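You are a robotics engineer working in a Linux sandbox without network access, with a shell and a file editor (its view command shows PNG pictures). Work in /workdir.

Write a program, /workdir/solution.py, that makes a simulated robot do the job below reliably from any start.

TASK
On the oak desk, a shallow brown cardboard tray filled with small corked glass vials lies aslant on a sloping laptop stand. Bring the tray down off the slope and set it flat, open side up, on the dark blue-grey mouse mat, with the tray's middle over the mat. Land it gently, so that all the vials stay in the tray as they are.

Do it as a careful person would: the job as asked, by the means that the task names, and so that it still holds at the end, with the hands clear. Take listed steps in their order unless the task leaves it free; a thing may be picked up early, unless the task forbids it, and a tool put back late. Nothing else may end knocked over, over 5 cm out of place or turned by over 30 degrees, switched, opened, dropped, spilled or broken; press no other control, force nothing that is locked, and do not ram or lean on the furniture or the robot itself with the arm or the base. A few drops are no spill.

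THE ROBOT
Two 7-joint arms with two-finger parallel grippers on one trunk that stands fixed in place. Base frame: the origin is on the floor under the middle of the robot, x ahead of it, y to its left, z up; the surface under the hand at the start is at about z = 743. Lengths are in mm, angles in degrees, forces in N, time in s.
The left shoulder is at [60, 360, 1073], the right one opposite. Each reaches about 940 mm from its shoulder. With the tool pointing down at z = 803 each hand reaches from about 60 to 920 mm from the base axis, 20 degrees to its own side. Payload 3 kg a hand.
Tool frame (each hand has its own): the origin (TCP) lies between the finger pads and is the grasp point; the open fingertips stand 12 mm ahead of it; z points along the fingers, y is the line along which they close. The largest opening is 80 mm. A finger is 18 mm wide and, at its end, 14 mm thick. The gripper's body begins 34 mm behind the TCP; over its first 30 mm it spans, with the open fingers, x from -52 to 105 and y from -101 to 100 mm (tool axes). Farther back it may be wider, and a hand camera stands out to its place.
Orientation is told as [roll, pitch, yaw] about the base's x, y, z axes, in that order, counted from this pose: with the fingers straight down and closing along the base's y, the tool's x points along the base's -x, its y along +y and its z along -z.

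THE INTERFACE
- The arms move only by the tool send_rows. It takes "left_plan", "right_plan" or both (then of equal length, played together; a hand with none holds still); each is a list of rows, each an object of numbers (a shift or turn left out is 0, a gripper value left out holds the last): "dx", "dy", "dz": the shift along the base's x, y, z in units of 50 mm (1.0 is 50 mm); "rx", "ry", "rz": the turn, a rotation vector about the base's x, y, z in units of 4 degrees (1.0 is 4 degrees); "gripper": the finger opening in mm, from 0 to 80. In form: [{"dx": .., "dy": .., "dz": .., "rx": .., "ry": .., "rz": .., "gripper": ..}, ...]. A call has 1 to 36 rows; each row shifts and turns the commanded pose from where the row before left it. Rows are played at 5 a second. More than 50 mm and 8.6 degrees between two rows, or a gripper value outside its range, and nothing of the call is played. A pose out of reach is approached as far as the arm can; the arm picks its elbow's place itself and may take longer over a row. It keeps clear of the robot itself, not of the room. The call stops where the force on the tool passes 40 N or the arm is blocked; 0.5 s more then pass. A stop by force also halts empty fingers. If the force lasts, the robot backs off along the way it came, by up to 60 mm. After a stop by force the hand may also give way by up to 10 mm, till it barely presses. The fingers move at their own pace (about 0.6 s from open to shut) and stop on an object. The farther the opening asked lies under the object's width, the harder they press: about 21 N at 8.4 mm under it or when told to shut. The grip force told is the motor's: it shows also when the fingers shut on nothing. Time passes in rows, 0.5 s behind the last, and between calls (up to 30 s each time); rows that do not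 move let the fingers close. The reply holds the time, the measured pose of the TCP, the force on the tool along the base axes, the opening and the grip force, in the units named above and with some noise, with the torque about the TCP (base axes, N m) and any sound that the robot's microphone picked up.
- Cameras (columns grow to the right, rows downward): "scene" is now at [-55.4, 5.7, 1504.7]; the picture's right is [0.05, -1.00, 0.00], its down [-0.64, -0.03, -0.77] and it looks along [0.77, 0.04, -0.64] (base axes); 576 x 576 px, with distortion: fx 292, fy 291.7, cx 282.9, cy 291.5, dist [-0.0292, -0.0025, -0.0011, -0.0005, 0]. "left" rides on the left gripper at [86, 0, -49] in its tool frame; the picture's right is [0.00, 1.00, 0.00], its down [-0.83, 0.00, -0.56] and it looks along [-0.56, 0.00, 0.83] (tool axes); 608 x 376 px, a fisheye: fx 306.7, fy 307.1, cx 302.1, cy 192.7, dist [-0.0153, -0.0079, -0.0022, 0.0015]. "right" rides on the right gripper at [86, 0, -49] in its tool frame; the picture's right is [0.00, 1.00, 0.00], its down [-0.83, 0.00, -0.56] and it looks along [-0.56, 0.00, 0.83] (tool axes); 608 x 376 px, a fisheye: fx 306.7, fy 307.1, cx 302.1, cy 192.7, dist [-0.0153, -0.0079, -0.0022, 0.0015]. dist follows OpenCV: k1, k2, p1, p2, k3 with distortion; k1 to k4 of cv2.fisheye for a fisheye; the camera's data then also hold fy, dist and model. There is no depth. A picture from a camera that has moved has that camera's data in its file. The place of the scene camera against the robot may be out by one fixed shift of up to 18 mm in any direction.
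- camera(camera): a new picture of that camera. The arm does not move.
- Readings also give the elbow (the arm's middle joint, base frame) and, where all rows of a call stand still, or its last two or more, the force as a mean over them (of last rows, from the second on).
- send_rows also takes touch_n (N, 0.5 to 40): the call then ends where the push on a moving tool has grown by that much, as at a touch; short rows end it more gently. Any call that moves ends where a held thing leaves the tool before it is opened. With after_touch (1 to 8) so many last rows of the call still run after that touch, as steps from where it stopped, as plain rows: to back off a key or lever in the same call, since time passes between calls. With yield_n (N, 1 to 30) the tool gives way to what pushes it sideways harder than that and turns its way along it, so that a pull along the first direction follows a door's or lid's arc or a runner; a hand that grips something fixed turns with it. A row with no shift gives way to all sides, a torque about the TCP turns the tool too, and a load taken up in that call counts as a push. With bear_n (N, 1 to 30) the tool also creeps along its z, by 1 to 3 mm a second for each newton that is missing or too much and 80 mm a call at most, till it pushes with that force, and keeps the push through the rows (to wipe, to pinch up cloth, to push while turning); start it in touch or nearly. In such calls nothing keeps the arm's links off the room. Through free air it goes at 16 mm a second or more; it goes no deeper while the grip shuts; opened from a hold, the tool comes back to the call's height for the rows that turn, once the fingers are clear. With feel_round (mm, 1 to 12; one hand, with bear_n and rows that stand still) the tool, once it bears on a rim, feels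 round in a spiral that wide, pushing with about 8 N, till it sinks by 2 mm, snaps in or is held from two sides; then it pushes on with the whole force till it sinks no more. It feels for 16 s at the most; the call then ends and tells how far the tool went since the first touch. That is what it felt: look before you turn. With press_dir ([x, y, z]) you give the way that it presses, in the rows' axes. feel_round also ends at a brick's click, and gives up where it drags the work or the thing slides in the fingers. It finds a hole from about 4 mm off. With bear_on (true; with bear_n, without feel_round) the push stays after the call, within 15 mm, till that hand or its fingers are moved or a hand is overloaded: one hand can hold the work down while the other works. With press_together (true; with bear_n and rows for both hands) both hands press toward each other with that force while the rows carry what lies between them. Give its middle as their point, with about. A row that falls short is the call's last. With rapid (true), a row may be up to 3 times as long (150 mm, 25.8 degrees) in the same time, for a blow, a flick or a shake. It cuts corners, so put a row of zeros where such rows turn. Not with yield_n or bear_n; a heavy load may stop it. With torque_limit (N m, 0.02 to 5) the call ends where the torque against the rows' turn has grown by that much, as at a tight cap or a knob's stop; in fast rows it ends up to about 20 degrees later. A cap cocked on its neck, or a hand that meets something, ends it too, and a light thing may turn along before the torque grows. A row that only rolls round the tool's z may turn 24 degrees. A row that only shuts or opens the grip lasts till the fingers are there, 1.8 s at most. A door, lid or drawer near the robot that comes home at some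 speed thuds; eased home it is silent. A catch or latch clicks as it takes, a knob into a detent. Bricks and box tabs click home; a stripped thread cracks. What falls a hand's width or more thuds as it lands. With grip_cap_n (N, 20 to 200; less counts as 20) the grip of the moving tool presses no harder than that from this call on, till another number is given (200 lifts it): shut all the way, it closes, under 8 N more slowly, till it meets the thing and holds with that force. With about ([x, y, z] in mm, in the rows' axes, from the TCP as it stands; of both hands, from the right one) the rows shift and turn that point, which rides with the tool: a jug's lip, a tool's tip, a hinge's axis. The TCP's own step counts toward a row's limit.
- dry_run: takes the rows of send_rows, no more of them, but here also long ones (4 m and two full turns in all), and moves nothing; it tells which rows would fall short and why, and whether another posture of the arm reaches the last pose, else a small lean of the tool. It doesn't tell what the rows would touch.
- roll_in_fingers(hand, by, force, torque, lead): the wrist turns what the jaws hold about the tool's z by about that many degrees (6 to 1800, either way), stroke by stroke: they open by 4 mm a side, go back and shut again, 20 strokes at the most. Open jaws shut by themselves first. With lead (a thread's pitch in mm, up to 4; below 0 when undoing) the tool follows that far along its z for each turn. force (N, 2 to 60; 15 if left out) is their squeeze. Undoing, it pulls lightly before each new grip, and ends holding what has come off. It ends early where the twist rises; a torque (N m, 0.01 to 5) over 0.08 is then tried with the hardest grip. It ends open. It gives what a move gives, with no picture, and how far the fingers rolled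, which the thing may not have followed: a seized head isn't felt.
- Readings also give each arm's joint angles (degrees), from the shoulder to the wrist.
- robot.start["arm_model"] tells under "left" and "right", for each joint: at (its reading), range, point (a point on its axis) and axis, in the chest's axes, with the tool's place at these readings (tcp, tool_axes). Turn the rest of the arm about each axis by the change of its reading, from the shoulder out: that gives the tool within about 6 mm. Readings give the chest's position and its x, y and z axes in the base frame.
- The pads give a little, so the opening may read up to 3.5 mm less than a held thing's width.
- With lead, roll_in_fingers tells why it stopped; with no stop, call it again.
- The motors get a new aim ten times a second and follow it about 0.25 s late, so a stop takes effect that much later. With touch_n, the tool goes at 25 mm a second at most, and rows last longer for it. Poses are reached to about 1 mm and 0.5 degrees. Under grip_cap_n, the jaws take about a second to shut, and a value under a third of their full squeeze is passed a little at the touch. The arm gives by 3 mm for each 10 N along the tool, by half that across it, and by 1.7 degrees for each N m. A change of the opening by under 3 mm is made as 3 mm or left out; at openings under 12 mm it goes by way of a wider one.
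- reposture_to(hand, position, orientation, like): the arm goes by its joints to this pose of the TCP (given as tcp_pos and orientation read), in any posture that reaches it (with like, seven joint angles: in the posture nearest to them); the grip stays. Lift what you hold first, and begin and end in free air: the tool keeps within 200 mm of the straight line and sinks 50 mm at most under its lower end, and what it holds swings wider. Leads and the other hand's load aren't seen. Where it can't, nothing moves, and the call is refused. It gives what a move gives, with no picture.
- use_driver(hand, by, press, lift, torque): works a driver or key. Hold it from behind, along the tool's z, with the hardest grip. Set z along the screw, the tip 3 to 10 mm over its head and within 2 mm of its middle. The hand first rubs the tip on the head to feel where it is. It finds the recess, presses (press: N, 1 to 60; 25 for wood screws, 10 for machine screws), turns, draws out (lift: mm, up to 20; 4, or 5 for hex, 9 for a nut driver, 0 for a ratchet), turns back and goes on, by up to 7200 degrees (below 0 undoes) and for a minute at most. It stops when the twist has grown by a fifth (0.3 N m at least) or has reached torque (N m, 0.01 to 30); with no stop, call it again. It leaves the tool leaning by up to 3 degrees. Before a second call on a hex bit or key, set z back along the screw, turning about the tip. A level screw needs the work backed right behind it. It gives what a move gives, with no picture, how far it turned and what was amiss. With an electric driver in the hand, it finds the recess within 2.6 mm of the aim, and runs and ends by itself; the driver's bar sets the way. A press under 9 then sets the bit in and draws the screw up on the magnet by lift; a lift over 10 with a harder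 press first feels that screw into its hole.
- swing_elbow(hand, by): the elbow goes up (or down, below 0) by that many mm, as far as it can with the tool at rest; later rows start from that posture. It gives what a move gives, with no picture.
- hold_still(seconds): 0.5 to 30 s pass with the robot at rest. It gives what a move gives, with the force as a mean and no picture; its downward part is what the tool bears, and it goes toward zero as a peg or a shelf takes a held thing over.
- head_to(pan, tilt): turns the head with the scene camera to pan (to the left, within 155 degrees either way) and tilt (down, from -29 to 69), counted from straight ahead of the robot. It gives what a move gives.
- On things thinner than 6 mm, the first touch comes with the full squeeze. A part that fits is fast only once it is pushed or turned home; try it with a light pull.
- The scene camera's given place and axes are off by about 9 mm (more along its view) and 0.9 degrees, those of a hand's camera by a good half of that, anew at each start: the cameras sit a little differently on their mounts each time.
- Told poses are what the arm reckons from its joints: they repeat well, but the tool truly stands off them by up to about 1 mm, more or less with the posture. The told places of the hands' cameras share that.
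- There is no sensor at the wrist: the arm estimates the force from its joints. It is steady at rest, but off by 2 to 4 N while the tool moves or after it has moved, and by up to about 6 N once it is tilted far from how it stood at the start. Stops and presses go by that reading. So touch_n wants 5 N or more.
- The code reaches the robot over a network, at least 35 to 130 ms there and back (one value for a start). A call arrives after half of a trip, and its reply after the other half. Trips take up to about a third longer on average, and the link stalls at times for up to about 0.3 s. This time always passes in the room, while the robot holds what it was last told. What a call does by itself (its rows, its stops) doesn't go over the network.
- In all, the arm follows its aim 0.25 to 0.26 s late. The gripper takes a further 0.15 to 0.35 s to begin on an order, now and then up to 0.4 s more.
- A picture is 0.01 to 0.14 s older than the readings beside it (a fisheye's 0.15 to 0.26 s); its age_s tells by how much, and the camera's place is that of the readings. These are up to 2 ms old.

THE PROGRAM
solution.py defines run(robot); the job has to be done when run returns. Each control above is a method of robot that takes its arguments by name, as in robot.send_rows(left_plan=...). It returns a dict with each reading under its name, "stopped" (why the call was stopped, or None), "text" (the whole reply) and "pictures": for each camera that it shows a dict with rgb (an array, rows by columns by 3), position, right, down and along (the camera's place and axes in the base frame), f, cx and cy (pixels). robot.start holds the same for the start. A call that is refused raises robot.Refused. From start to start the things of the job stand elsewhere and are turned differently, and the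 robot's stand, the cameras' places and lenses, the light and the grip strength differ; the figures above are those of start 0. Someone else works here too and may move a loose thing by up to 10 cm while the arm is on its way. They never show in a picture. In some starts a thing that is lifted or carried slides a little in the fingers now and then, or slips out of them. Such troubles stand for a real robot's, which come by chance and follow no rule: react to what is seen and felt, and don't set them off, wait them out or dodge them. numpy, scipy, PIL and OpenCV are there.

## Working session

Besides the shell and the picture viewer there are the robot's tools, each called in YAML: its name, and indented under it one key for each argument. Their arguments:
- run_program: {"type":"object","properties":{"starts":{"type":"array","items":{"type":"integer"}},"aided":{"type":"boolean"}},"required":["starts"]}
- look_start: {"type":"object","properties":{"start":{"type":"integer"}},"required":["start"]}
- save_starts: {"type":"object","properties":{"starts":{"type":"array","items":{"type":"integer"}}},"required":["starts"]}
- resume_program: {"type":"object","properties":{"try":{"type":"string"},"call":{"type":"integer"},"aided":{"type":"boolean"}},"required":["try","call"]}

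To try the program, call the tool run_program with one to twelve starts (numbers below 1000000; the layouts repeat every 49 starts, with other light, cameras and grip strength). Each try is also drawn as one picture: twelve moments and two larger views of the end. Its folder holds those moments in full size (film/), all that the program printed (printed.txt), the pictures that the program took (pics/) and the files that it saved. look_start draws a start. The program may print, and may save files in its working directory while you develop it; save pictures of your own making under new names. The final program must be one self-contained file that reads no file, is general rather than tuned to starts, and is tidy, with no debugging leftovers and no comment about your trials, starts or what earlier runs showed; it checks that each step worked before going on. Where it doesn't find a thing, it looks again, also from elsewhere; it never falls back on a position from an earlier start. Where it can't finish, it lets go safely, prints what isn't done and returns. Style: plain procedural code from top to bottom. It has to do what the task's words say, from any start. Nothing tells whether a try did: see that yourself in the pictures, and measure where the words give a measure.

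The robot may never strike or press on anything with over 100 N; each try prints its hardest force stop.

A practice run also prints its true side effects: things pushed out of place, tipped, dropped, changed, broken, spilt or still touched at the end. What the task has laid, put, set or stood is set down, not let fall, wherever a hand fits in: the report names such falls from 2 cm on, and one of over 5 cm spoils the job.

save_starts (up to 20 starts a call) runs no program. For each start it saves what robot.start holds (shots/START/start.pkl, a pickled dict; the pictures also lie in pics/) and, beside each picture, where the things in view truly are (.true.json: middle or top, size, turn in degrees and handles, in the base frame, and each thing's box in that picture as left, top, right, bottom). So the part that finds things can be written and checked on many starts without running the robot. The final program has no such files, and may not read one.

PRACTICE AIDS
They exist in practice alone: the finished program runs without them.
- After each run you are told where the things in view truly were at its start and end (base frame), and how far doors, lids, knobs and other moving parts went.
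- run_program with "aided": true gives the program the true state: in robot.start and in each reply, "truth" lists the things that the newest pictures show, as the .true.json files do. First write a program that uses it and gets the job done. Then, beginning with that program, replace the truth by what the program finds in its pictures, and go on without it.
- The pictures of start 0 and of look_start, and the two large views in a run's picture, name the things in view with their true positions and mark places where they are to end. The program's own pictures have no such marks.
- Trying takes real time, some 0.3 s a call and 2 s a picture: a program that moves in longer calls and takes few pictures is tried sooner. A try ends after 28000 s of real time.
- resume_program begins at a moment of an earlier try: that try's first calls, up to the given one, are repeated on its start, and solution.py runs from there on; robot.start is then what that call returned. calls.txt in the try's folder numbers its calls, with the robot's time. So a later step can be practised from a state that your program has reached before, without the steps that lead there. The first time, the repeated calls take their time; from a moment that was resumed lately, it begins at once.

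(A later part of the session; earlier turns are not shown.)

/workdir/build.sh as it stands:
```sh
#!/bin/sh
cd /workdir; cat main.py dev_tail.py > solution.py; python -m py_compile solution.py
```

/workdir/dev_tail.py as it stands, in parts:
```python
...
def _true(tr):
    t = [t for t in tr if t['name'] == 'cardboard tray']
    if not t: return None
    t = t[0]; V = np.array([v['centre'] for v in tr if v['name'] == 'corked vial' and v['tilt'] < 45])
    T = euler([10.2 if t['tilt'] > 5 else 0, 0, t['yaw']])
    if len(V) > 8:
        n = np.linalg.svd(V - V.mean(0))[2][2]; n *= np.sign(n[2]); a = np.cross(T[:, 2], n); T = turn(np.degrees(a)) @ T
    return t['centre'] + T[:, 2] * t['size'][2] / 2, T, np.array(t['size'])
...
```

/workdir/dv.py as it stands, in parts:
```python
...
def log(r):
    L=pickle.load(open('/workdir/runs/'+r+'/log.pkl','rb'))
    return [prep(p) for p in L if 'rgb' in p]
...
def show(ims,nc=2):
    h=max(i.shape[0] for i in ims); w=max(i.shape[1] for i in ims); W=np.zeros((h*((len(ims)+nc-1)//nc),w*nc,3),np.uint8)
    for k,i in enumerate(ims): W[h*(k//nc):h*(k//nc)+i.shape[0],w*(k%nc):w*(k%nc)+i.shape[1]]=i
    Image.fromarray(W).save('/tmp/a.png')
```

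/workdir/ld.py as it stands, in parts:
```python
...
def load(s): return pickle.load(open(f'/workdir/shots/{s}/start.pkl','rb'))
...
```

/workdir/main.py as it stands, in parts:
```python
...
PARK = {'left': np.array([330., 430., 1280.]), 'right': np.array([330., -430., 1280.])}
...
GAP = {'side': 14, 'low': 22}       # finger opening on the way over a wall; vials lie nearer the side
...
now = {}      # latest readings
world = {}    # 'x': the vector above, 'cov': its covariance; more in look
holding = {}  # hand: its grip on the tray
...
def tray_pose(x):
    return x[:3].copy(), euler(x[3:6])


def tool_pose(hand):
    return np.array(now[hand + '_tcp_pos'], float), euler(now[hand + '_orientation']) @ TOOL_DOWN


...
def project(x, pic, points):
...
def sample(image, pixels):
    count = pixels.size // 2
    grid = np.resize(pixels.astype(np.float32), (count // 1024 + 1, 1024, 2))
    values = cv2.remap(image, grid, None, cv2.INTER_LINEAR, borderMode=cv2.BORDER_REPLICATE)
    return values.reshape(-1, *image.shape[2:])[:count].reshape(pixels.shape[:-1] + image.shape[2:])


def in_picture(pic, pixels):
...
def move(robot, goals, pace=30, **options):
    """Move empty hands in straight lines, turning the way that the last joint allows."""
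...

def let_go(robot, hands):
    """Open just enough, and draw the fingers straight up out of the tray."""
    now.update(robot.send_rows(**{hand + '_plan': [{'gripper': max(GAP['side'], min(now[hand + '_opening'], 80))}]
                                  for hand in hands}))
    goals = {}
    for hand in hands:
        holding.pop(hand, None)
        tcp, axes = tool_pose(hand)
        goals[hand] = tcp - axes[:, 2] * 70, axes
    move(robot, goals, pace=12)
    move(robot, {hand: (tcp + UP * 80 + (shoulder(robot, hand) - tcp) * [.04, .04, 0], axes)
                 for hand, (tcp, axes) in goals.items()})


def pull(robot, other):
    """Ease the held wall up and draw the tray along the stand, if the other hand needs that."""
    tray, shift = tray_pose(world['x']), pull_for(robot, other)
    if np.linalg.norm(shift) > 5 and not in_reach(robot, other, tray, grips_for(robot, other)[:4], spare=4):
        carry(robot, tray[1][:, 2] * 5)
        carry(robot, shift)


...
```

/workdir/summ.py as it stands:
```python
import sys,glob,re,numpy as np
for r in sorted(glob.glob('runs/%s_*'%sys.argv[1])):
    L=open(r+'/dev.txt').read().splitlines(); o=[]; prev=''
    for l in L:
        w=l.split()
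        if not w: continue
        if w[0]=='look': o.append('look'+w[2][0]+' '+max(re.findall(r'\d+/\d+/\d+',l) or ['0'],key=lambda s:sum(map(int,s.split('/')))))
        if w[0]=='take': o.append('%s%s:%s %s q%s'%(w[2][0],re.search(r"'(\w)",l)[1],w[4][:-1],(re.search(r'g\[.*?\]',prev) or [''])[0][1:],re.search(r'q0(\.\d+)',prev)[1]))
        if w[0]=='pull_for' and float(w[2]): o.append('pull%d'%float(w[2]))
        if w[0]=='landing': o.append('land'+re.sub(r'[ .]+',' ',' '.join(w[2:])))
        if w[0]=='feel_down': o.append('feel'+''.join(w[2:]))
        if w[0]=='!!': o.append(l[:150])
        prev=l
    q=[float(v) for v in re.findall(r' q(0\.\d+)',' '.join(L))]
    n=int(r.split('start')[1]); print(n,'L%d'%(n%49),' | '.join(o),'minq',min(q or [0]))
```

run_program:
  starts: [155,196,198,199,203,205,207,208,210,213,214,215]

```text
start 155: the program ran to its end; ended at 71 s after 42 calls; force stops 0; side effects: vial tray is still touched; vial tray doesn't lie flat; picture: runs/014_start155/film.png
truly, at the start (base frame, mm): cardboard tray middle [766.0, 302.0, 861.0], turned -132.0 degrees; mouse mat middle [519.0, -20.0, 751.0], turned 163.0 degrees; corked vial middle [621.0, 300.0, 835.0], turned -138.0 degrees; corked vial middle [652.0, 337.0, 835.0], turned -138.0 degrees; corked vial middle [670.0, 225.0, 864.0], turned -132.0 degrees; corked vial middle [683.0, 363.0, 836.0], turned -127.0 degrees; corked vial middle [702.0, 261.0, 864.0], turned -132.0 degrees; corked vial middle [735.0, 297.0, 864.0], turned -132.0 degrees; corked vial middle [718.0, 208.0, 873.0], turned -132.0 degrees; corked vial middle [724.0, 409.0, 836.0], turned -147.0 degrees; corked vial middle [750.0, 244.0, 873.0], turned -132.0 degrees; corked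 vial middle [767.0, 333.0, 864.0], turned -132.0 degrees; corked vial middle [737.0, 165.0, 880.0], turned -129.0 degrees; corked vial middle [783.0, 280.0, 873.0], turned -132.0 degrees; corked vial middle [750.0, 444.0, 835.0], turned -136.0 degrees; corked vial middle [771.0, 205.0, 880.0], turned -123.0 degrees
truly, at the end (base frame, mm): cardboard tray middle [743.0, 281.0, 862.0], turned -131.0 degrees; mouse mat middle [519.0, -20.0, 751.0], turned 163.0 degrees; corked vial middle [716.0, 144.0, 882.0], turned -128.0 degrees; corked vial middle [743.0, 155.0, 871.0], turned -138.0 degrees; corked vial middle [749.0, 184.0, 882.0], turned -121.0 degrees; corked vial middle [697.0, 187.0, 874.0], turned -131.0 degrees; corked vial middle [776.0, 191.0, 871.0], turned -140.0 degrees; corked vial middle [648.0, 202.0, 866.0], turned -131.0 degrees; corked vial middle [728.0, 223.0, 874.0], turned -130.0 degrees; corked vial middle [597.0, 276.0, 837.0], turned -137.0 degrees; corked vial middle [781.0, 220.0, 881.0], turned -125.0 degrees; corked vial middle [679.0, 240.0, 866.0], turned -130.0 degrees; corked vial middle [805.0, 229.0, 870.0], turned -138.0 degrees; corked vial middle [627.0, 314.0, 836.0], turned -137.0 degrees; corked vial middle [759.0, 260.0, 873.0], turned -130.0 degrees; corked vial middle [711.0, 276.0, 865.0], turned -130.0 degrees
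truly, parts that move: desk lamp upper arm turns from -30 (shut) to 40 (open) degrees: -0 at the start, -0 to -0 on the way, -0 at the end
Trouble: the left hand fell short
Trouble: the left hand fell short
Trouble: the left hand fell short
Trouble: the left hand fell short
Trouble: the left hand fell short
Trouble: the left hand fell short
Trouble: the left hand fell short
Trouble: the left hand fell short
Trouble: the left hand fell short
Not done: the tray is not flat on the mouse mat.

start 196: the program ran to its end; ended at 114 s after 56 calls; force stops 0; side effects: none; picture: runs/014_start196/film.png
truly, at the start (base frame, mm): cardboard tray middle [754.0, 335.0, 853.0], turned -129.0 degrees; mouse mat middle [628.0, 34.0, 744.0], turned -113.0 degrees; corked vial middle [637.0, 368.0, 828.0], turned -128.0 degrees; corked vial middle [608.0, 332.0, 828.0], turned -128.0 degrees; corked vial middle [667.0, 405.0, 828.0], turned -133.0 degrees; corked vial middle [677.0, 325.0, 838.0], turned -154.0 degrees; corked vial middle [648.0, 289.0, 838.0], turned -154.0 degrees; corked vial middle [704.0, 364.0, 838.0], turned -155.0 degrees; corked vial middle [693.0, 447.0, 827.0], turned -131.0 degrees; corked vial middle [716.0, 314.0, 845.0], turned -164.0 degrees; corked vial middle [736.0, 397.0, 838.0], turned -155.0 degrees; corked vial middle [726.0, 477.0, 828.0], turned -133.0 degrees; corked vial middle [753.0, 348.0, 846.0], turned -152.0 degrees; corked vial middle [713.0, 242.0, 867.0], turned -129.0 degrees; corked vial middle [762.0, 438.0, 837.0], turned -155.0 degrees; corked vial middle [778.0, 390.0, 845.0], turned -156.0 degrees
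truly, at the end (base frame, mm): cardboard tray middle [592.0, 19.0, 765.0], turned -129.0 degrees
truly, parts that move: desk lamp switch turns from 0 (shut) to 50 (open) degrees: -0 at the start, -0 to -0 on the way, -0 at the end
The tray lies flat on the mouse mat.

start 198: the program ran to its end; ended at 96 s after 47 calls; force stops 0; side effects: none; picture: runs/014_start198/film.png
truly, at the start (base frame, mm): cardboard tray middle [716.0, 286.0, 850.0], turned -129.0 degrees; mouse mat middle [481.0, 4.0, 741.0], turned -66.0 degrees; corked vial middle [595.0, 256.0, 844.0], turned -130.0 degrees; desk lamp shade middle [770.0, -299.0, 1054.0], turned to -0.0 degrees (shut -10.0, open 45.0); corked vial middle [628.0, 291.0, 845.0], turned -129.0 degrees; corked vial middle [658.0, 328.0, 845.0], turned -129.0 degrees; corked vial middle [666.0, 302.0, 849.0], turned -148.0 degrees; corked vial middle [654.0, 244.0, 854.0], turned -129.0 degrees; corked vial middle [624.0, 207.0, 854.0], turned -129.0 degrees; corked vial middle [660.0, 393.0, 824.0], turned -136.0 degrees; corked vial middle [698.0, 354.0, 834.0], turned -159.0 degrees; wide monitor power button middle [830.0, -194.0, 855.0], slid to -0.0 (shut 0.0, open 3.0); corked vial middle [687.0, 256.0, 844.0], turned -158.0 degrees; desk lamp lower arm middle [725.0, -386.0, 924.0], turned to -0.0 degrees (shut -30.0, open 20.0); corked vial middle [668.0, 449.0, 819.0], turned -139.0 degrees; corked vial middle [715.0, 300.0, 843.0], turned -158.0 degrees
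truly, at the end (base frame, mm): cardboard tray middle [481.0, 4.0, 763.0], turned -129.0 degrees; mouse mat middle [481.0, 4.0, 741.0], turned -66.0 degrees; desk lamp upper arm middle [724.0, -388.0, 1109.0], turned to -0.0 degrees (shut -30.0, open 40.0)
truly, parts that move: desk lamp shade turns from -10 (shut) to 45 (open) degrees: -0 at the start, -0 to -0 on the way, -0 at the end; wide monitor power button slides from 0 (shut) to 3 (open) mm: -0 at the start, -0 to -0 on the way, -0 at the end; desk lamp lower arm turns from -30 (shut) to 20 (open) degrees: -0 at the start, -0 to -0 on the way, -0 at the end; desk lamp upper arm turns from -30 (shut) to 40 (open) degrees: -0 at the start, -0 to -0 on the way, -0 at the end
The tray lies flat on the mouse mat.

start 199: the program ran to its end; ended at 79 s after 42 calls; force stops 0; side effects: vial tray is still touched; vial tray doesn't lie flat; picture: runs/014_start199/film.png
truly, at the start (base frame, mm): cardboard tray middle [888.0, 381.0, 861.0], turned -136.0 degrees; mouse mat middle [621.0, 179.0, 752.0], turned -146.0 degrees; corked vial middle [764.0, 368.0, 853.0], turned -136.0 degrees; corked vial middle [797.0, 401.0, 853.0], turned -136.0 degrees; corked vial middle [788.0, 315.0, 863.0], turned -136.0 degrees; corked vial middle [822.0, 348.0, 863.0], turned -136.0 degrees; corked vial middle [832.0, 433.0, 853.0], turned -137.0 degrees; corked vial middle [855.0, 382.0, 863.0], turned -137.0 degrees; corked vial middle [837.0, 291.0, 872.0], turned -136.0 degrees; corked vial middle [866.0, 465.0, 853.0], turned -137.0 degrees; corked vial middle [871.0, 323.0, 872.0], turned -136.0 degrees; corked vial middle [889.0, 414.0, 863.0], turned -137.0 degrees; corked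 vial middle [852.0, 245.0, 880.0], turned -134.0 degrees; corked vial middle [884.0, 284.0, 879.0], turned -135.0 degrees; corked vial middle [905.0, 356.0, 872.0], turned -136.0 degrees; corked vial middle [900.0, 498.0, 853.0], turned -136.0 degrees
truly, at the end (base frame, mm): cardboard tray middle [757.0, 259.0, 862.0], turned -136.0 degrees; mouse mat middle [621.0, 179.0, 752.0], turned -146.0 degrees; corked vial middle [721.0, 123.0, 885.0], turned -134.0 degrees; corked vial middle [757.0, 123.0, 877.0], turned -142.0 degrees; corked vial middle [754.0, 162.0, 882.0], turned -134.0 degrees; corked vial middle [657.0, 192.0, 868.0], turned -136.0 degrees; corked vial middle [707.0, 169.0, 876.0], turned -136.0 degrees; corked vial middle [793.0, 156.0, 876.0], turned -145.0 degrees; corked vial middle [633.0, 245.0, 857.0], turned -136.0 degrees; corked vial middle [691.0, 225.0, 866.0], turned -136.0 degrees; corked vial middle [740.0, 202.0, 875.0], turned -136.0 degrees; corked vial middle [787.0, 197.0, 881.0], turned -132.0 degrees; corked vial middle [665.0, 278.0, 856.0], turned -136.0 degrees; corked vial middle [826.0, 188.0, 875.0], turned -145.0 degrees; corked vial middle [724.0, 260.0, 865.0], turned -136.0 degrees; corked vial middle [774.0, 235.0, 874.0], turned -136.0 degrees
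truly, parts that move: desk lamp shade turns from -10 (shut) to 45 (open) degrees: -0 at the start, -0 to -0 on the way, -0 at the end
Trouble: the left hand fell short
Trouble: the left hand fell short
Trouble: the left hand fell short
Trouble: the left hand fell short
Trouble: the left hand fell short
Trouble: the left hand fell short
Trouble: the left hand fell short
Trouble: the left hand fell short
Trouble: the left hand fell short
Not done: the tray is not flat on the mouse mat.

start 203: the program ran to its end; ended at 102 s after 49 calls; force stops 0; side effects: vial was pushed out of place; picture: runs/014_start203/film.png
truly, at the start (base frame, mm): cardboard tray middle [942.0, -251.0, 856.0], turned -174.0 degrees; mouse mat middle [520.0, -303.0, 747.0], turned -11.0 degrees; desk lamp shade middle [568.0, -705.0, 1059.0], turned to -0.0 degrees (shut -10.0, open 45.0); desk lamp upper arm middle [473.0, -735.0, 1115.0], turned to -0.0 degrees (shut -30.0, open 40.0); desk lamp lower arm middle [475.0, -735.0, 930.0], turned to -0.0 degrees (shut -30.0, open 20.0); wide monitor power button middle [685.0, -672.0, 861.0], slid to -0.0 (shut 0.0, open 3.0); desk lamp switch middle [499.0, -676.0, 783.0], turned to -0.0 degrees (shut 0.0, open 50.0); corked vial middle [805.0, -305.0, 858.0], turned -141.0 degrees; corked vial middle [854.0, -354.0, 867.0], turned -179.0 degrees; corked vial middle [842.0, -290.0, 869.0], turned -174.0 degrees; corked vial middle [818.0, -242.0, 860.0], turned -174.0 degrees; desk lamp middle [505.0, -732.0, 770.0], turned -174.0 degrees; corked vial middle [832.0, -186.0, 851.0], turned -176.0 degrees; corked vial middle [866.0, -286.0, 855.0], turned -162.0 degrees; corked vial middle [904.0, -349.0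, 867.0], turned -179.0 degrees; corked vial middle [866.0, -237.0, 860.0], turned -174.0 degrees
truly, at the end (base frame, mm): cardboard tray middle [519.0, -303.0, 768.0], turned -164.0 degrees; desk lamp upper arm middle [473.0, -735.0, 1115.0], turned to -0.0 degrees (shut -30.0, open 40.0); desk lamp shade middle [568.0, -705.0, 1059.0], turned to -0.0 degrees (shut -10.0, open 45.0)
truly, parts that move: desk lamp shade turns from -10 (shut) to 45 (open) degrees: -0 at the start, -0 to -0 on the way, -0 at the end; desk lamp upper arm turns from -30 (shut) to 40 (open) degrees: -0 at the start, -0 to -0 on the way, -0 at the end; desk lamp lower arm turns from -30 (shut) to 20 (open) degrees: -0 at the start, -0 to -0 on the way, -0 at the end; wide monitor power button slides from 0 (shut) to 3 (open) mm: -0 at the start, -0 to -0 on the way, -0 at the end; desk lamp switch turns from 0 (shut) to 50 (open) degrees: -0 at the start, -0 to -0 on the way, -0 at the end
The tray lies flat on the mouse mat.

start 205: the program ran to its end; ended at 98 s after 49 calls; force stops 0; side effects: vial was pushed out of place; picture: runs/014_start205/film.png
truly, at the start (base frame, mm): cardboard tray middle [692.0, 295.0, 851.0], turned -129.0 degrees; mouse mat middle [432.0, 28.0, 741.0], turned 129.0 degrees; desk lamp shade middle [753.0, -289.0, 1054.0], turned to -0.0 degrees (shut -10.0, open 45.0); wide monitor power button middle [811.0, -183.0, 856.0], slid to -0.0 (shut 0.0, open 3.0); corked vial middle [575.0, 326.0, 826.0], turned -133.0 degrees; corked vial middle [544.0, 289.0, 826.0], turned -133.0 degrees; corked vial middle [606.0, 363.0, 826.0], turned -133.0 degrees; desk lamp lower arm middle [709.0, -377.0, 925.0], turned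 to -0.0 degrees (shut -30.0, open 20.0); corked vial middle [635.0, 401.0, 826.0], turned -133.0 degrees; desk lamp upper arm middle [708.0, -379.0, 1110.0], turned to -0.0 degrees (shut -30.0, open 40.0); corked vial middle [668.0, 158.0, 871.0], turned -120.0 degrees; desk lamp switch middle [684.0, -318.0, 778.0], turned to -0.0 degrees (shut 0.0, open 50.0); corked vial middle [630.0, 252.0, 856.0], turned -128.0 degrees; corked vial middle [660.0, 290.0, 856.0], turned -128.0 degrees; corked vial middle [663.0, 440.0, 826.0], turned -133.0 degrees; corked vial middle [600.0, 214.0, 856.0], turned -128.0 degrees
truly, at the end (base frame, mm): cardboard tray middle [449.0, 4.0, 764.0], turned -138.0 degrees; desk lamp upper arm middle [708.0, -379.0, 1110.0], turned to -0.0 degrees (shut -30.0, open 40.0)
truly, parts that move: desk lamp shade turns from -10 (shut) to 45 (open) degrees: -0 at the start, -0 to -0 on the way, -0 at the end; wide monitor power button slides from 0 (shut) to 3 (open) mm: -0 at the start, -0 to -0 on the way, -0 at the end; desk lamp lower arm turns from -30 (shut) to 20 (open) degrees: -0 at the start, -0 to -0 on the way, -0 at the end; desk lamp upper arm turns from -30 (shut) to 40 (open) degrees: -0 at the start, -0 to -0 on the way, -0 at the end; desk lamp switch turns from 0 (shut) to 50 (open) degrees: -0 at the start, -0 to -0 on the way, -0 at the end
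The tray lies flat on the mouse mat.

start 207: the program ran to its end; ended at 116 s after 58 calls; force stops 0; side effects: none; picture: runs/014_start207/film.png
truly, at the start (base frame, mm): cardboard tray middle [905.0, 391.0, 857.0], turned -136.0 degrees; mouse mat middle [753.0, 55.0, 747.0], turned -45.0 degrees; desk lamp upper arm middle [836.0, -280.0, 1116.0], turned to -0.0 degrees (shut -30.0, open 40.0); desk lamp shade middle [892.0, -197.0, 1060.0], turned to -0.0 degrees (shut -10.0, open 45.0); desk lamp lower arm middle [837.0, -278.0, 931.0], turned to -0.0 degrees (shut -30.0, open 20.0); corked vial middle [767.0, 413.0, 832.0], turned -162.0 degrees; corked vial middle [788.0, 450.0, 829.0], turned -138.0 degrees; corked vial middle [793.0, 356.0, 842.0], turned -161.0 degrees; desk lamp switch middle [820.0, -217.0, 783.0], turned to -0.0 degrees (shut 0.0, open 50.0); corked vial middle [827.0, 391.0, 842.0], turned -162.0 degrees; inkjet printer power button middle [705.0, -429.0, 811.0], slid to -0.0 (shut 0.0, open 3.0); corked vial middle [836.0, 473.0, 832.0], turned -156.0 degrees; corked vial middle [853.0, 302.0, 870.0], turned -136.0 degrees; corked vial middle [873.0, 389.0, 861.0], turned -136.0 degrees; wide monitor power button middle [963.0, -99.0, 862.0], slid to -0.0 (shut 0.0, open 3.0); corked vial middle [854.0, 502.0, 831.0], turned -136.0 degrees
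truly, at the end (base frame, mm): cardboard tray middle [731.0, 36.0, 769.0], turned -146.0 degrees
truly, parts that move: desk lamp upper arm turns from -30 (shut) to 40 (open) degrees: -0 at the start, -0 to -0 on the way, -0 at the end; desk lamp shade turns from -10 (shut) to 45 (open) degrees: -0 at the start, -0 to -0 on the way, -0 at the end; desk lamp lower arm turns from -30 (shut) to 20 (open) degrees: -0 at the start, -0 to -0 on the way, -0 at the end; desk lamp switch turns from 0 (shut) to 50 (open) degrees: -0 at the start, -0 to -0 on the way, -0 at the end; inkjet printer power button slides from 0 (shut) to 3 (open) mm: -0 at the start, -0 to -0 on the way, -0 at the end; wide monitor power button slides from 0 (shut) to 3 (open) mm: -0 at the start, -0 to -0 on the way, -0 at the end
The tray lies flat on the mouse mat.

start 208: the program ran to its end; ended at 92 s after 43 calls; force stops 0; side effects: none; picture: runs/014_start208/film.png
truly, at the start (base frame, mm): cardboard tray middle [924.0, -251.0, 856.0], turned -174.0 degrees; mouse mat middle [552.0, -261.0, 746.0], turned -41.0 degrees; corked vial middle [811.0, -327.0, 875.0], turned -166.0 degrees; corked vial middle [819.0, -153.0, 831.0], turned -179.0 degrees; corked vial middle [804.0, -241.0, 859.0], turned -175.0 degrees; desk lamp lower arm middle [454.0, -732.0, 930.0], turned to -0.0 degrees (shut -30.0, open 20.0); desk lamp switch middle [479.0, -673.0, 782.0], turned to -0.0 degrees (shut 0.0, open 50.0); corked vial middle [827.0, -287.0, 868.0], turned -174.0 degrees; corked vial middle [838.0, -345.0, 866.0], turned 179.0 degrees; corked vial middle [866.0, -149.0, 831.0], turned -179.0 degrees; wide monitor power button middle [664.0, -670.0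, 861.0], slid to -0.0 (shut 0.0, open 3.0); corked vial middle [858.0, -311.0, 873.0], turned -179.0 degrees; corked vial middle [851.0, -236.0, 859.0], turned -175.0 degrees
truly, at the end (base frame, mm): cardboard tray middle [557.0, -261.0, 768.0], turned -174.0 degrees; mouse mat middle [552.0, -261.0, 746.0], turned -41.0 degrees; desk lamp upper arm middle [452.0, -732.0, 1115.0], turned to -0.0 degrees (shut -30.0, open 40.0); desk lamp shade middle [548.0, -702.0, 1059.0], turned to -0.0 degrees (shut -10.0, open 45.0)
truly, parts that move: desk lamp lower arm turns from -30 (shut) to 20 (open) degrees: -0 at the start, -0 to -0 on the way, -0 at the end; desk lamp switch turns from 0 (shut) to 50 (open) degrees: -0 at the start, -0 to -0 on the way, -0 at the end; wide monitor power button slides from 0 (shut) to 3 (open) mm: -0 at the start, -0 to -0 on the way, -0 at the end; desk lamp upper arm turns from -30 (shut) to 40 (open) degrees: -0 at the start, -0 to -0 on the way, -0 at the end; desk lamp shade turns from -10 (shut) to 45 (open) degrees: -0 at the start, -0 to -0 on the way, -0 at the end
The tray lies flat on the mouse mat.

start 210: the program ran to its end; ended at 100 s after 49 calls; force stops 0; side effects: none; picture: runs/014_start210/film.png
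truly, at the start (base frame, mm): cardboard tray middle [960.0, -293.0, 849.0], turned -175.0 degrees; mouse mat middle [545.0, -293.0, 740.0], turned 114.0 degrees; desk lamp shade middle [575.0, -738.0, 1053.0], turned to -0.0 degrees (shut -10.0, open 45.0); desk lamp lower arm middle [481.0, -765.0, 923.0], turned to -0.0 degrees (shut -30.0, open 20.0); desk lamp switch middle [506.0, -707.0, 776.0], turned to -0.0 degrees (shut 0.0, open 50.0); corked vial middle [865.0, -223.0, 843.0], turned -177.0 degrees; corked vial middle [852.0, -279.0, 853.0], turned -175.0 degrees; corked vial middle [907.0, -220.0, 843.0], turned -177.0 degrees; inkjet printer power button middle [282.0, -796.0, 803.0], slid to -0.0 (shut 0.0, open 3.0); corked vial middle [894.0, -276.0, 853.0], turned -175.0 degrees; corked vial middle [949.0, -216.0, 843.0], turned -177.0 degrees; desk lamp middle [511.0, -763.0, 763.0], turned -175.0 degrees; corked vial middle [839.0, -344.0, 852.0], turned -140.0 degrees; corked vial middle [873.0, -329.0, 862.0], turned -175.0 degrees
truly, at the end (base frame, mm): cardboard tray middle [542.0, -294.0, 762.0], turned -175.0 degrees; mouse mat middle [545.0, -293.0, 740.0], turned 114.0 degrees; desk lamp upper arm middle [478.0, -765.0, 1108.0], turned to -0.0 degrees (shut -30.0, open 40.0)
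truly, parts that move: desk lamp shade turns from -10 (shut) to 45 (open) degrees: -0 at the start, -0 to -0 on the way, -0 at the end; desk lamp lower arm turns from -30 (shut) to 20 (open) degrees: -0 at the start, -0 to -0 on the way, -0 at the end; desk lamp switch turns from 0 (shut) to 50 (open) degrees: -0 at the start, -0 to -0 on the way, -0 at the end; inkjet printer power button slides from 0 (shut) to 3 (open) mm: -0 at the start, -0 to -0 on the way, -0 at the end; desk lamp upper arm turns from -30 (shut) to 40 (open) degrees: -0 at the start, -0 to -0 on the way, -0 at the end
The tray lies flat on the mouse mat.

start 213: the program ran to its end; ended at 118 s after 55 calls; force stops 0; side effects: none; picture: runs/014_start213/film.png
truly, at the start (base frame, mm): cardboard tray middle [889.0, 330.0, 848.0], turned -138.0 degrees; mouse mat middle [637.0, -16.0, 740.0], turned -62.0 degrees; desk lamp lower arm middle [797.0, -336.0, 924.0], turned to -0.0 degrees (shut -30.0, open 20.0); desk lamp shade middle [855.0, -257.0, 1053.0], turned to -0.0 degrees (shut -10.0, open 45.0); corked vial middle [738.0, 346.0, 824.0], turned -136.0 degrees; desk lamp switch middle [782.0, -274.0, 776.0], turned to -0.0 degrees (shut 0.0, open 50.0); corked vial middle [767.0, 303.0, 833.0], turned -145.0 degrees; corked vial middle [773.0, 387.0, 823.0], turned -143.0 degrees; corked vial middle [804.0, 335.0, 834.0], turned -161.0 degrees; corked vial middle [823.0, 360.0, 833.0], turned -121.0 degrees; corked vial middle [836.0, 245.0, 862.0], turned -138.0 degrees; corked vial middle [815.0, 419.0, 824.0], turned -142.0 degrees; wide monitor power button middle [929.0, -161.0, 855.0], slid to -0.0 (shut 0.0, open 3.0); desk lamp middle [820.0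, -316.0, 764.0], turned -138.0 degrees; inkjet printer power button middle [659.0, -481.0, 804.0], slid to -0.0 (shut 0.0, open 3.0); corked vial middle [843.0, 204.0, 869.0], turned -126.0 degrees
truly, at the end (base frame, mm): cardboard tray middle [637.0, -12.0, 761.0], turned -137.0 degrees; mouse mat middle [637.0, -16.0, 740.0], turned -62.0 degrees
truly, parts that move: desk lamp lower arm turns from -30 (shut) to 20 (open) degrees: -0 at the start, -0 to -0 on the way, -0 at the end; desk lamp shade turns from -10 (shut) to 45 (open) degrees: -0 at the start, -0 to -0 on the way, -0 at the end; desk lamp switch turns from 0 (shut) to 50 (open) degrees: -0 at the start, -0 to -0 on the way, -0 at the end; wide monitor power button slides from 0 (shut) to 3 (open) mm: -0 at the start, -0 to -0 on the way, -0 at the end; inkjet printer power button slides from 0 (shut) to 3 (open) mm: -0 at the start, -0 to -0 on the way, -0 at the end
The tray lies flat on the mouse mat.

start 214: the program ran to its end; ended at 120 s after 59 calls; force stops 0; side effects: none; picture: runs/014_start214/film.png
truly, at the start (base frame, mm): cardboard tray middle [720.0, 310.0, 849.0], turned -129.0 degrees; mouse mat middle [455.0, 3.0, 740.0], turned 152.0 degrees; corked vial middle [604.0, 286.0, 843.0], turned -132.0 degrees; desk lamp shade middle [776.0, -275.0, 1053.0], turned to -0.0 degrees (shut -10.0, open 45.0); corked vial middle [632.0, 320.0, 843.0], turned -132.0 degrees; corked vial middle [660.0, 353.0, 843.0], turned -132.0 degrees; corked vial middle [699.0, 181.0, 868.0], turned -124.0 degrees; corked vial middle [687.0, 387.0, 843.0], turned -132.0 degrees; corked vial middle [635.0, 239.0, 852.0], turned -129.0 degrees; corked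 vial middle [662.0, 272.0, 852.0], turned -129.0 degrees; corked vial middle [690.0, 306.0, 852.0], turned -129.0 degrees; corked vial middle [736.0, 185.0, 861.0], turned -135.0 degrees; wide monitor power button middle [834.0, -170.0, 854.0], slid to -0.0 (shut 0.0, open 3.0); corked vial middle [714.0, 421.0, 843.0], turned -132.0 degrees; corked vial middle [717.0, 340.0, 852.0], turned -129.0 degrees; corked vial middle [684.0, 222.0, 861.0], turned -129.0 degrees
truly, at the end (base frame, mm): cardboard tray middle [456.0, 4.0, 762.0], turned -139.0 degrees; mouse mat middle [455.0, 3.0, 740.0], turned 152.0 degrees; desk lamp upper arm middle [729.0, -364.0, 1108.0], turned to -0.0 degrees (shut -30.0, open 40.0)
truly, parts that move: desk lamp shade turns from -10 (shut) to 45 (open) degrees: -0 at the start, -0 to -0 on the way, -0 at the end; wide monitor power button slides from 0 (shut) to 3 (open) mm: -0 at the start, -0 to -0 on the way, -0 at the end; desk lamp upper arm turns from -30 (shut) to 40 (open) degrees: -0 at the start, -0 to -0 on the way, -0 at the end
The tray lies flat on the mouse mat.

start 215: the program ran to its end; ended at 95 s after 46 calls; force stops 0; side effects: none; picture: runs/014_start215/film.png
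truly, at the start (base frame, mm): cardboard tray middle [756.0, 125.0, 861.0], turned -142.0 degrees; mouse mat middle [412.0, -101.0, 753.0], turned 9.0 degrees; corked vial middle [707.0, 179.0, 856.0], turned -142.0 degrees; corked vial middle [671.0, 151.0, 856.0], turned -142.0 degrees; corked vial middle [743.0, 207.0, 856.0], turned -142.0 degrees; corked vial middle [636.0, 123.0, 856.0], turned -142.0 degrees; desk lamp shade middle [682.0, -458.0, 1066.0], turned to -0.0 degrees (shut -10.0, open 45.0); corked vial middle [779.0, 235.0, 856.0], turned -142.0 degrees; corked vial middle [725.0, 126.0, 865.0], turned -142.0 degrees; corked vial middle [761.0, 155.0, 865.0], turned -142.0 degrees; corked vial middle [690.0, 98.0, 865.0], turned -142.0 degrees; corked vial middle [815.0, 263.0, 856.0], turned -142.0 degrees; corked vial middle [797.0, 183.0, 865.0], turned -142.0 degrees; corked vial middle [654.0, 70.0, 865.0], turned -142.0 degrees; corked vial middle [833.0, 211.0, 865.0], turned -142.0 degrees; corked vial middle [769.0, 101.0, 874.0], turned -142.0 degrees
truly, at the end (base frame, mm): cardboard tray middle [436.0, -95.0, 774.0], turned -137.0 degrees; mouse mat middle [412.0, -101.0, 753.0], turned 9.0 degrees; desk lamp upper arm middle [617.0, -535.0, 1122.0], turned to -0.0 degrees (shut -30.0, open 40.0); desk lamp shade middle [682.0, -458.0, 1066.0], turned to -0.0 degrees (shut -10.0, open 45.0)
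truly, parts that move: desk lamp shade turns from -10 (shut) to 45 (open) degrees: -0 at the start, -0 to -0 on the way, -0 at the end; desk lamp upper arm turns from -30 (shut) to 40 (open) degrees: -0 at the start, -0 to -0 on the way, -0 at the end
The tray lies flat on the mouse mat.
```

```bash
cd /workdir; python summ.py 014 | sed -E 's/\| !!.*//; s/ \[\] / /g' | cut -c1-220; grep -m2 '!!' runs/014_start155/dev.txt; grep -m1 '!!' runs/014_start199/dev.txt | cut -c1-500
```

```text
155 L8 lookT 82/69/65 | ls:-64  q.68 | pull32 | rs:120  q.65 
196 L0 lookT 80/70/70 | ls:-63  q.70 | pull53 | rs:121  q.72 | ll:-122  q.61 | land[ 30 -20 ] spin 0 | feel[(0.3,6,126),(1.7,8,142)] minq 0.61
198 L2 lookT 74/68/77 | rs:132  q.79 | ll:-124  q.74 | land[0 0 ] spin 0 | feel[(0.4,9,147),(-1.3,6,161)] minq 0.65
199 L3 lookT 74/63/60 | ls:-47  q.69 | pull179 | rs:137  q.67 
203 L7 lookT 67/71/73 | rs:132  q.76 | pull259 | ll:-97  q.72 | land[0 0 ] spin 10 | feel[(1.9,8,162),(1.1,8,101)] minq 0.72
205 L9 lookT 73/76/69 | rs:133  q.74 | ll:-125  q.68 | land[10 30 ] spin -10 | feel[(0.5,4,158),(1.0,11,161)] minq 0.64
207 L11 lookT 71/69/62 | ls:-61  q.70 | pull200 | rs:123  q.68 | ll:-122  q.67 | land[30 0 ] spin -10 | feel[(1.8,5,108),(0.5,6,100)] minq 0.67
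208 L12 lookT 70/68/64 | rs:120  q.70 | pull256 | ll:-93  q.72 | land[0 0 ] spin 0 | feel[(3.5,11,165),(5.6,6,87)] minq 0.7
210 L14 lookT 73/58/72 | rs:136  q.78 | pull233 | ll:-30  q.65 | land[0 0 ] spin 0 | feel[(0.8,5,163),(-0.5,7,100)] minq 0.65
213 L17 lookT 70/68/69 | ls:-60  q.68 | pull153 | rs:124  q.67 | ll:-116  q.69 | land[0 0 ] spin 0 | feel[(0.1,4,124),(-0.8,6,126)] minq 0.66
214 L18 lookT 78/77/65 | ls:-55  q.82 | pull30 | rs:129  q.70 | ll:-109  q.73 | land[0 0 ] spin -10 | feel[(1.6,5,155),(-0.4,7,160)] minq 0.6
215 L19 lookT 68/82/71 | rs:123  q.71 | ll:-117  q.76 | land[-20 10 ] spin 5 | feel[(1.6,7,164),(-0.1,10,155)] minq 0.68
!! t59 the left hand fell short ['run', 'run', 'take_with_both_hands', 'let_go', 'move', 'play'] "t: 59.2\nleft_tcp_pos: [561.8, 201.8, 972.9]\nleft_orientation: [0.0, -9.9, -41.1]\nleft_ft_force: [3.1, -1.3, 0.1]\nleft_wrist_torque: [0.16, 0.28, 0.1]\nleft_opening: 14.1\nleft_grasp_force: 0.0\nleft_joint angles: [13.7, 0.5, 3.2, 136.6, 7.1, 34.1, -29.8]\nleft_elbow: [141.1, 334.8, 1387.8]\nleft hand out of reach, approached as far as the arm can: row 2 (row 2: the arm would meet the other arm; short by 25.0 mm and 0.0 degrees)\nright_tcp_pos: [716.0, 73.6, 897.9]\nright_orientation: [0.9, 10.2, 139.4]\nright_ft_force: [-1.5, -0.3, 0.1]\nright_wrist_torque: [-0.18, -0.08, -0.16]\nright_opening: 4.2\nright_grasp_force: 39.8\nright_joint angles: [43.5, 56.8, -14.0, 58.2, 1.7, 64.3, -104.1]\nright_elbow: [297.0, -161.9, 1179.0]\nleft joints allow a turn about the tool's z of: [0.0, -10.0]\nchest position: [-0.1, -0.0, 1072.9]\nchest axes: [[1.0, 0.0001, 0.0001], [-0.0001, 1.0, 0.0], [-
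!! t61 the left hand fell short ['run', 'run', 'back_off', 'let_go', 'move', 'play'] "t: 60.7\nleft_tcp_pos: [561.8, 201.8, 972.9]\nleft_orientation: [0.0, -9.9, -41.1]\nleft_ft_force: [3.3, -1.2, 0.2]\nleft_wrist_torque: [0.15, 0.29, 0.11]\nleft_opening: 14.1\nleft_grasp_force: 0.0\nleft_joint angles: [13.7, 0.4, 3.2, 136.6, 7.2, 34.2, -29.8]\nleft_elbow: [141.1, 334.8, 1387.8]\nleft hand out of reach, approached as far as the arm can: row 1 (row 1: the arm would meet the other arm; short by 5.0 mm and 0.0 degrees)\nright_tcp_pos: [716.8, 73.6, 898.1]\nright_orientation: [0.9, 10.2, 139.4]\nright_ft_force: [-1.0, 1.2, -0.3]\nright_wrist_torque: [-0.31, -0.09, 0.06]\nright_opening: 4.2\nright_grasp_force: 39.8\nright_joint angles: [43.5, 56.9, -14.0, 57.9, 1.7, 64.4, -104.2]\nright_elbow: [297.9, -162.0, 1178.9]\nleft joints allow a turn about the tool's z of: [0.0, -10.0]\nchest position: [-0.0, -0.0, 1072.9]\nchest axes: [[1.0, 0.0, 0.0], [0.0, 1.0, 0.0], [0.0, 0.0, 1.
!! t66 the left hand fell short ['run', 'run', 'take_with_both_hands', 'let_go', 'move', 'play'] "t: 66.2\nleft_tcp_pos: [588.2, 183.1, 974.1]\nleft_orientation: [-0.3, -9.8, -46.3]\nleft_ft_force: [-0.9, 1.9, 0.5]\nleft_wrist_torque: [-0.06, -0.16, 0.2]\nleft_opening: 14.3\nleft_grasp_force: 0.1\nleft_joint angles: [13.7, 5.2, 4.0, 129.9, 7.7, 36.6, -34.5]\nleft_elbow: [166.0, 328.0, 1379.8]\nleft hand out of reach, approached as far as the arm can: row 2 (row 2: the arm would meet the other ar
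```

```bash
cd /workdir && cat > top.py <<'E'
import sys; sys.path.insert(0,'/workdir')
from dv import *
def top(x,p,k=1.0):
    c,T=tray_pose(x); A,B=np.meshgrid(np.arange(-190,190,1/k),np.arange(235,-235,-1/k))
    P=c+np.dstack([A,B,0*A-x[8]+16])@T.T; px=project(x,p,P)
    im=sample(np.ascontiguousarray(p['rgb']),px)*in_picture(p,px)[...,None]; return (255*(im/255.)**.7).astype(np.uint8)
if __name__=='__main__':
    ims=[]
    for r in sys.argv[1:]:
        L=log(r); xe=pickle.load(open('runs/'+r+'/log.pkl','rb'))[-1]['x']
        ims+=[top(L[3]['x'],L[1]),top(L[3]['x'],L[2]),top(xe,L[-1]),top(xe,L[-3])]
    show(ims,4)
E
python top.py 014_start203 014_start205
```

```text
(no output)
```

View /tmp/a.png

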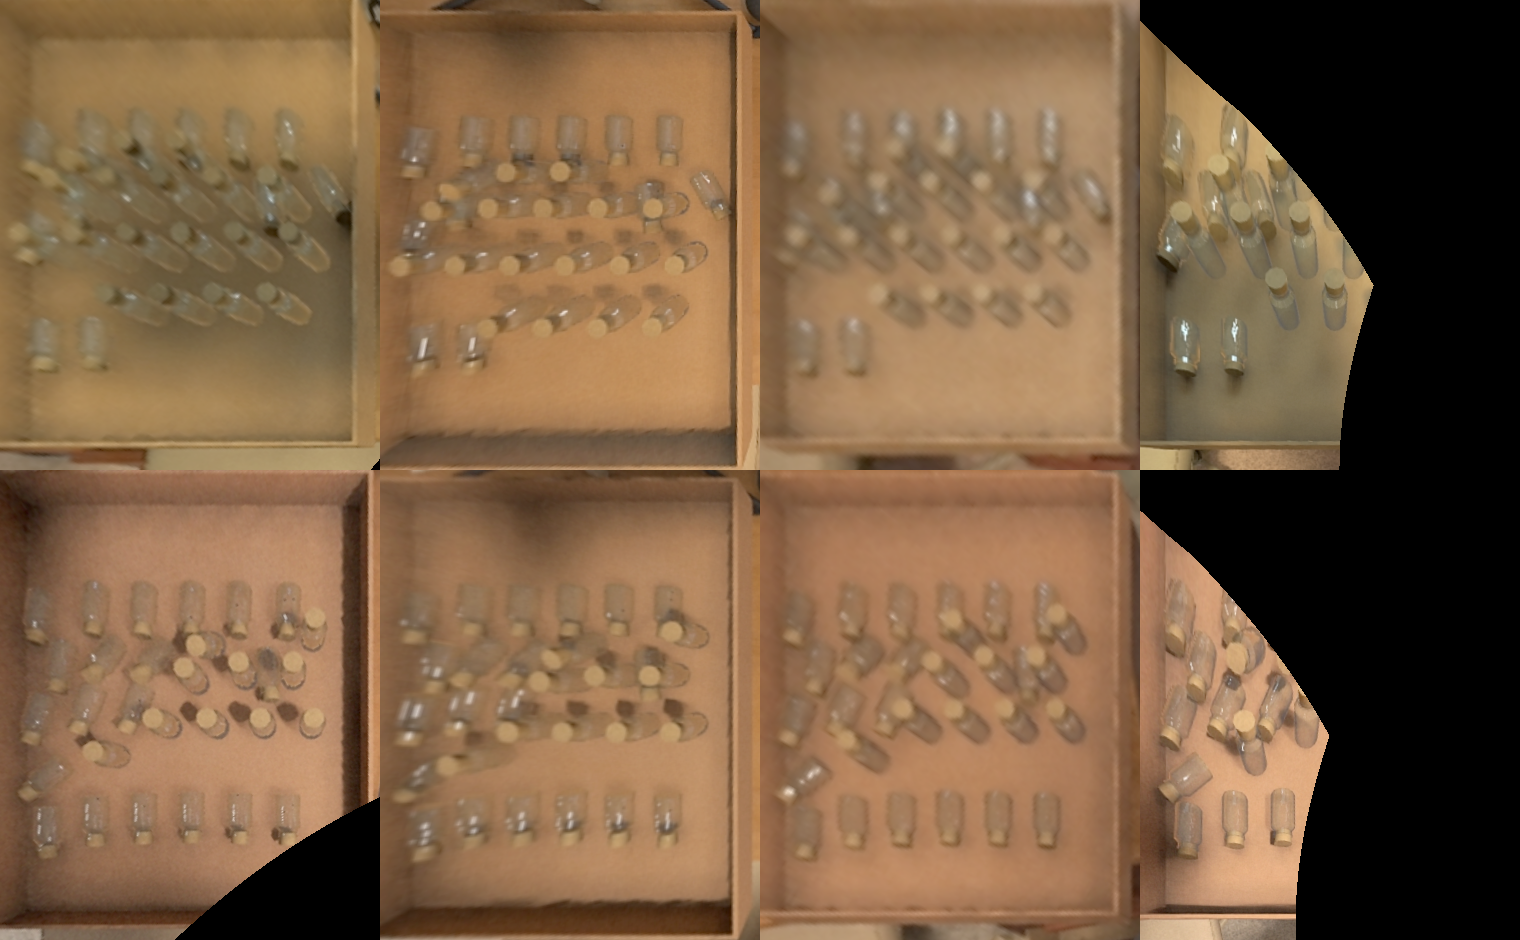

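```bash
cd /workdir && python - <<'E'
s=open('main.py').read()
a=s.index("def let_go"); b=s.index("def pull(robot")
s=s[:a]+'''def let_go(robot, hands):
    """Open just enough, draw the fingers straight up out of the tray, and start for home."""
    now.update(robot.send_rows(**{hand + '_plan': [{'gripper': max(GAP['side'], min(now[hand + '_opening'], 80))}]
                                  for hand in hands}))
    centre, tray = tray_pose(world['x'])
    goals = {}
    for hand in hands:
        holding.pop(hand, None)
        tcp, axes = tool_pose(hand)
        goals[hand] = tcp - axes[:, 2] * np.clip(50 - (tcp - centre) @ tray[:, 2], 0, 70), axes
    move(robot, goals, pace=12)
    move(robot, {hand: (tcp + (PARK[hand] - tcp) / 4, axes) for hand, (tcp, axes) in goals.items()})


'''+s[b:]
open('main.py','w').write(s)
E
./build.sh; cat > vials.py <<'E'
import sys; sys.path.insert(0,'/workdir')
from dv import *
exec(open('dev_tail.py').read().split('def _true')[1].split('def _griperr')[0].join(['def _true','']))
def rel(tr):
    c,T,s=_true(tr); y=[t for t in tr if t['name']=='cardboard tray'][0]['yaw']
    return np.array([np.r_[(v['centre']-c)@T,(v['yaw']-y+180)%360-180,v['tilt']] for v in tr if v['name']=='corked vial'])
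for r in sys.argv[1:]:
    L=[p for p in log(r) if p['truth'] and _true(p['truth'])]; A=rel(L[0]['truth'])
    for p in L[1:]:
        B=rel(p['truth'])
        if not len(B): continue
        D=np.linalg.norm(B[:,None,:2]-A[None,:,:2],axis=2); j=D.argmin(1); d=D.min(1); dy=(B[:,3]-A[j,3]+180)%360-180
        bad=[(A[j[i]].round().astype(int).tolist(),B[i].round().astype(int).tolist()) for i in range(len(B)) if d[i]>5 or abs(dy[i])>12]
        print(r[-3:],p['camera'][0],int(p['t']),len(B),'/',len(A),'max %.1f %.0f'%(d.max(),abs(dy).max()),bad[:4] if p is L[-1] or len(sys.argv)>9 else len(bad))
E
```

```text
(no output)
```

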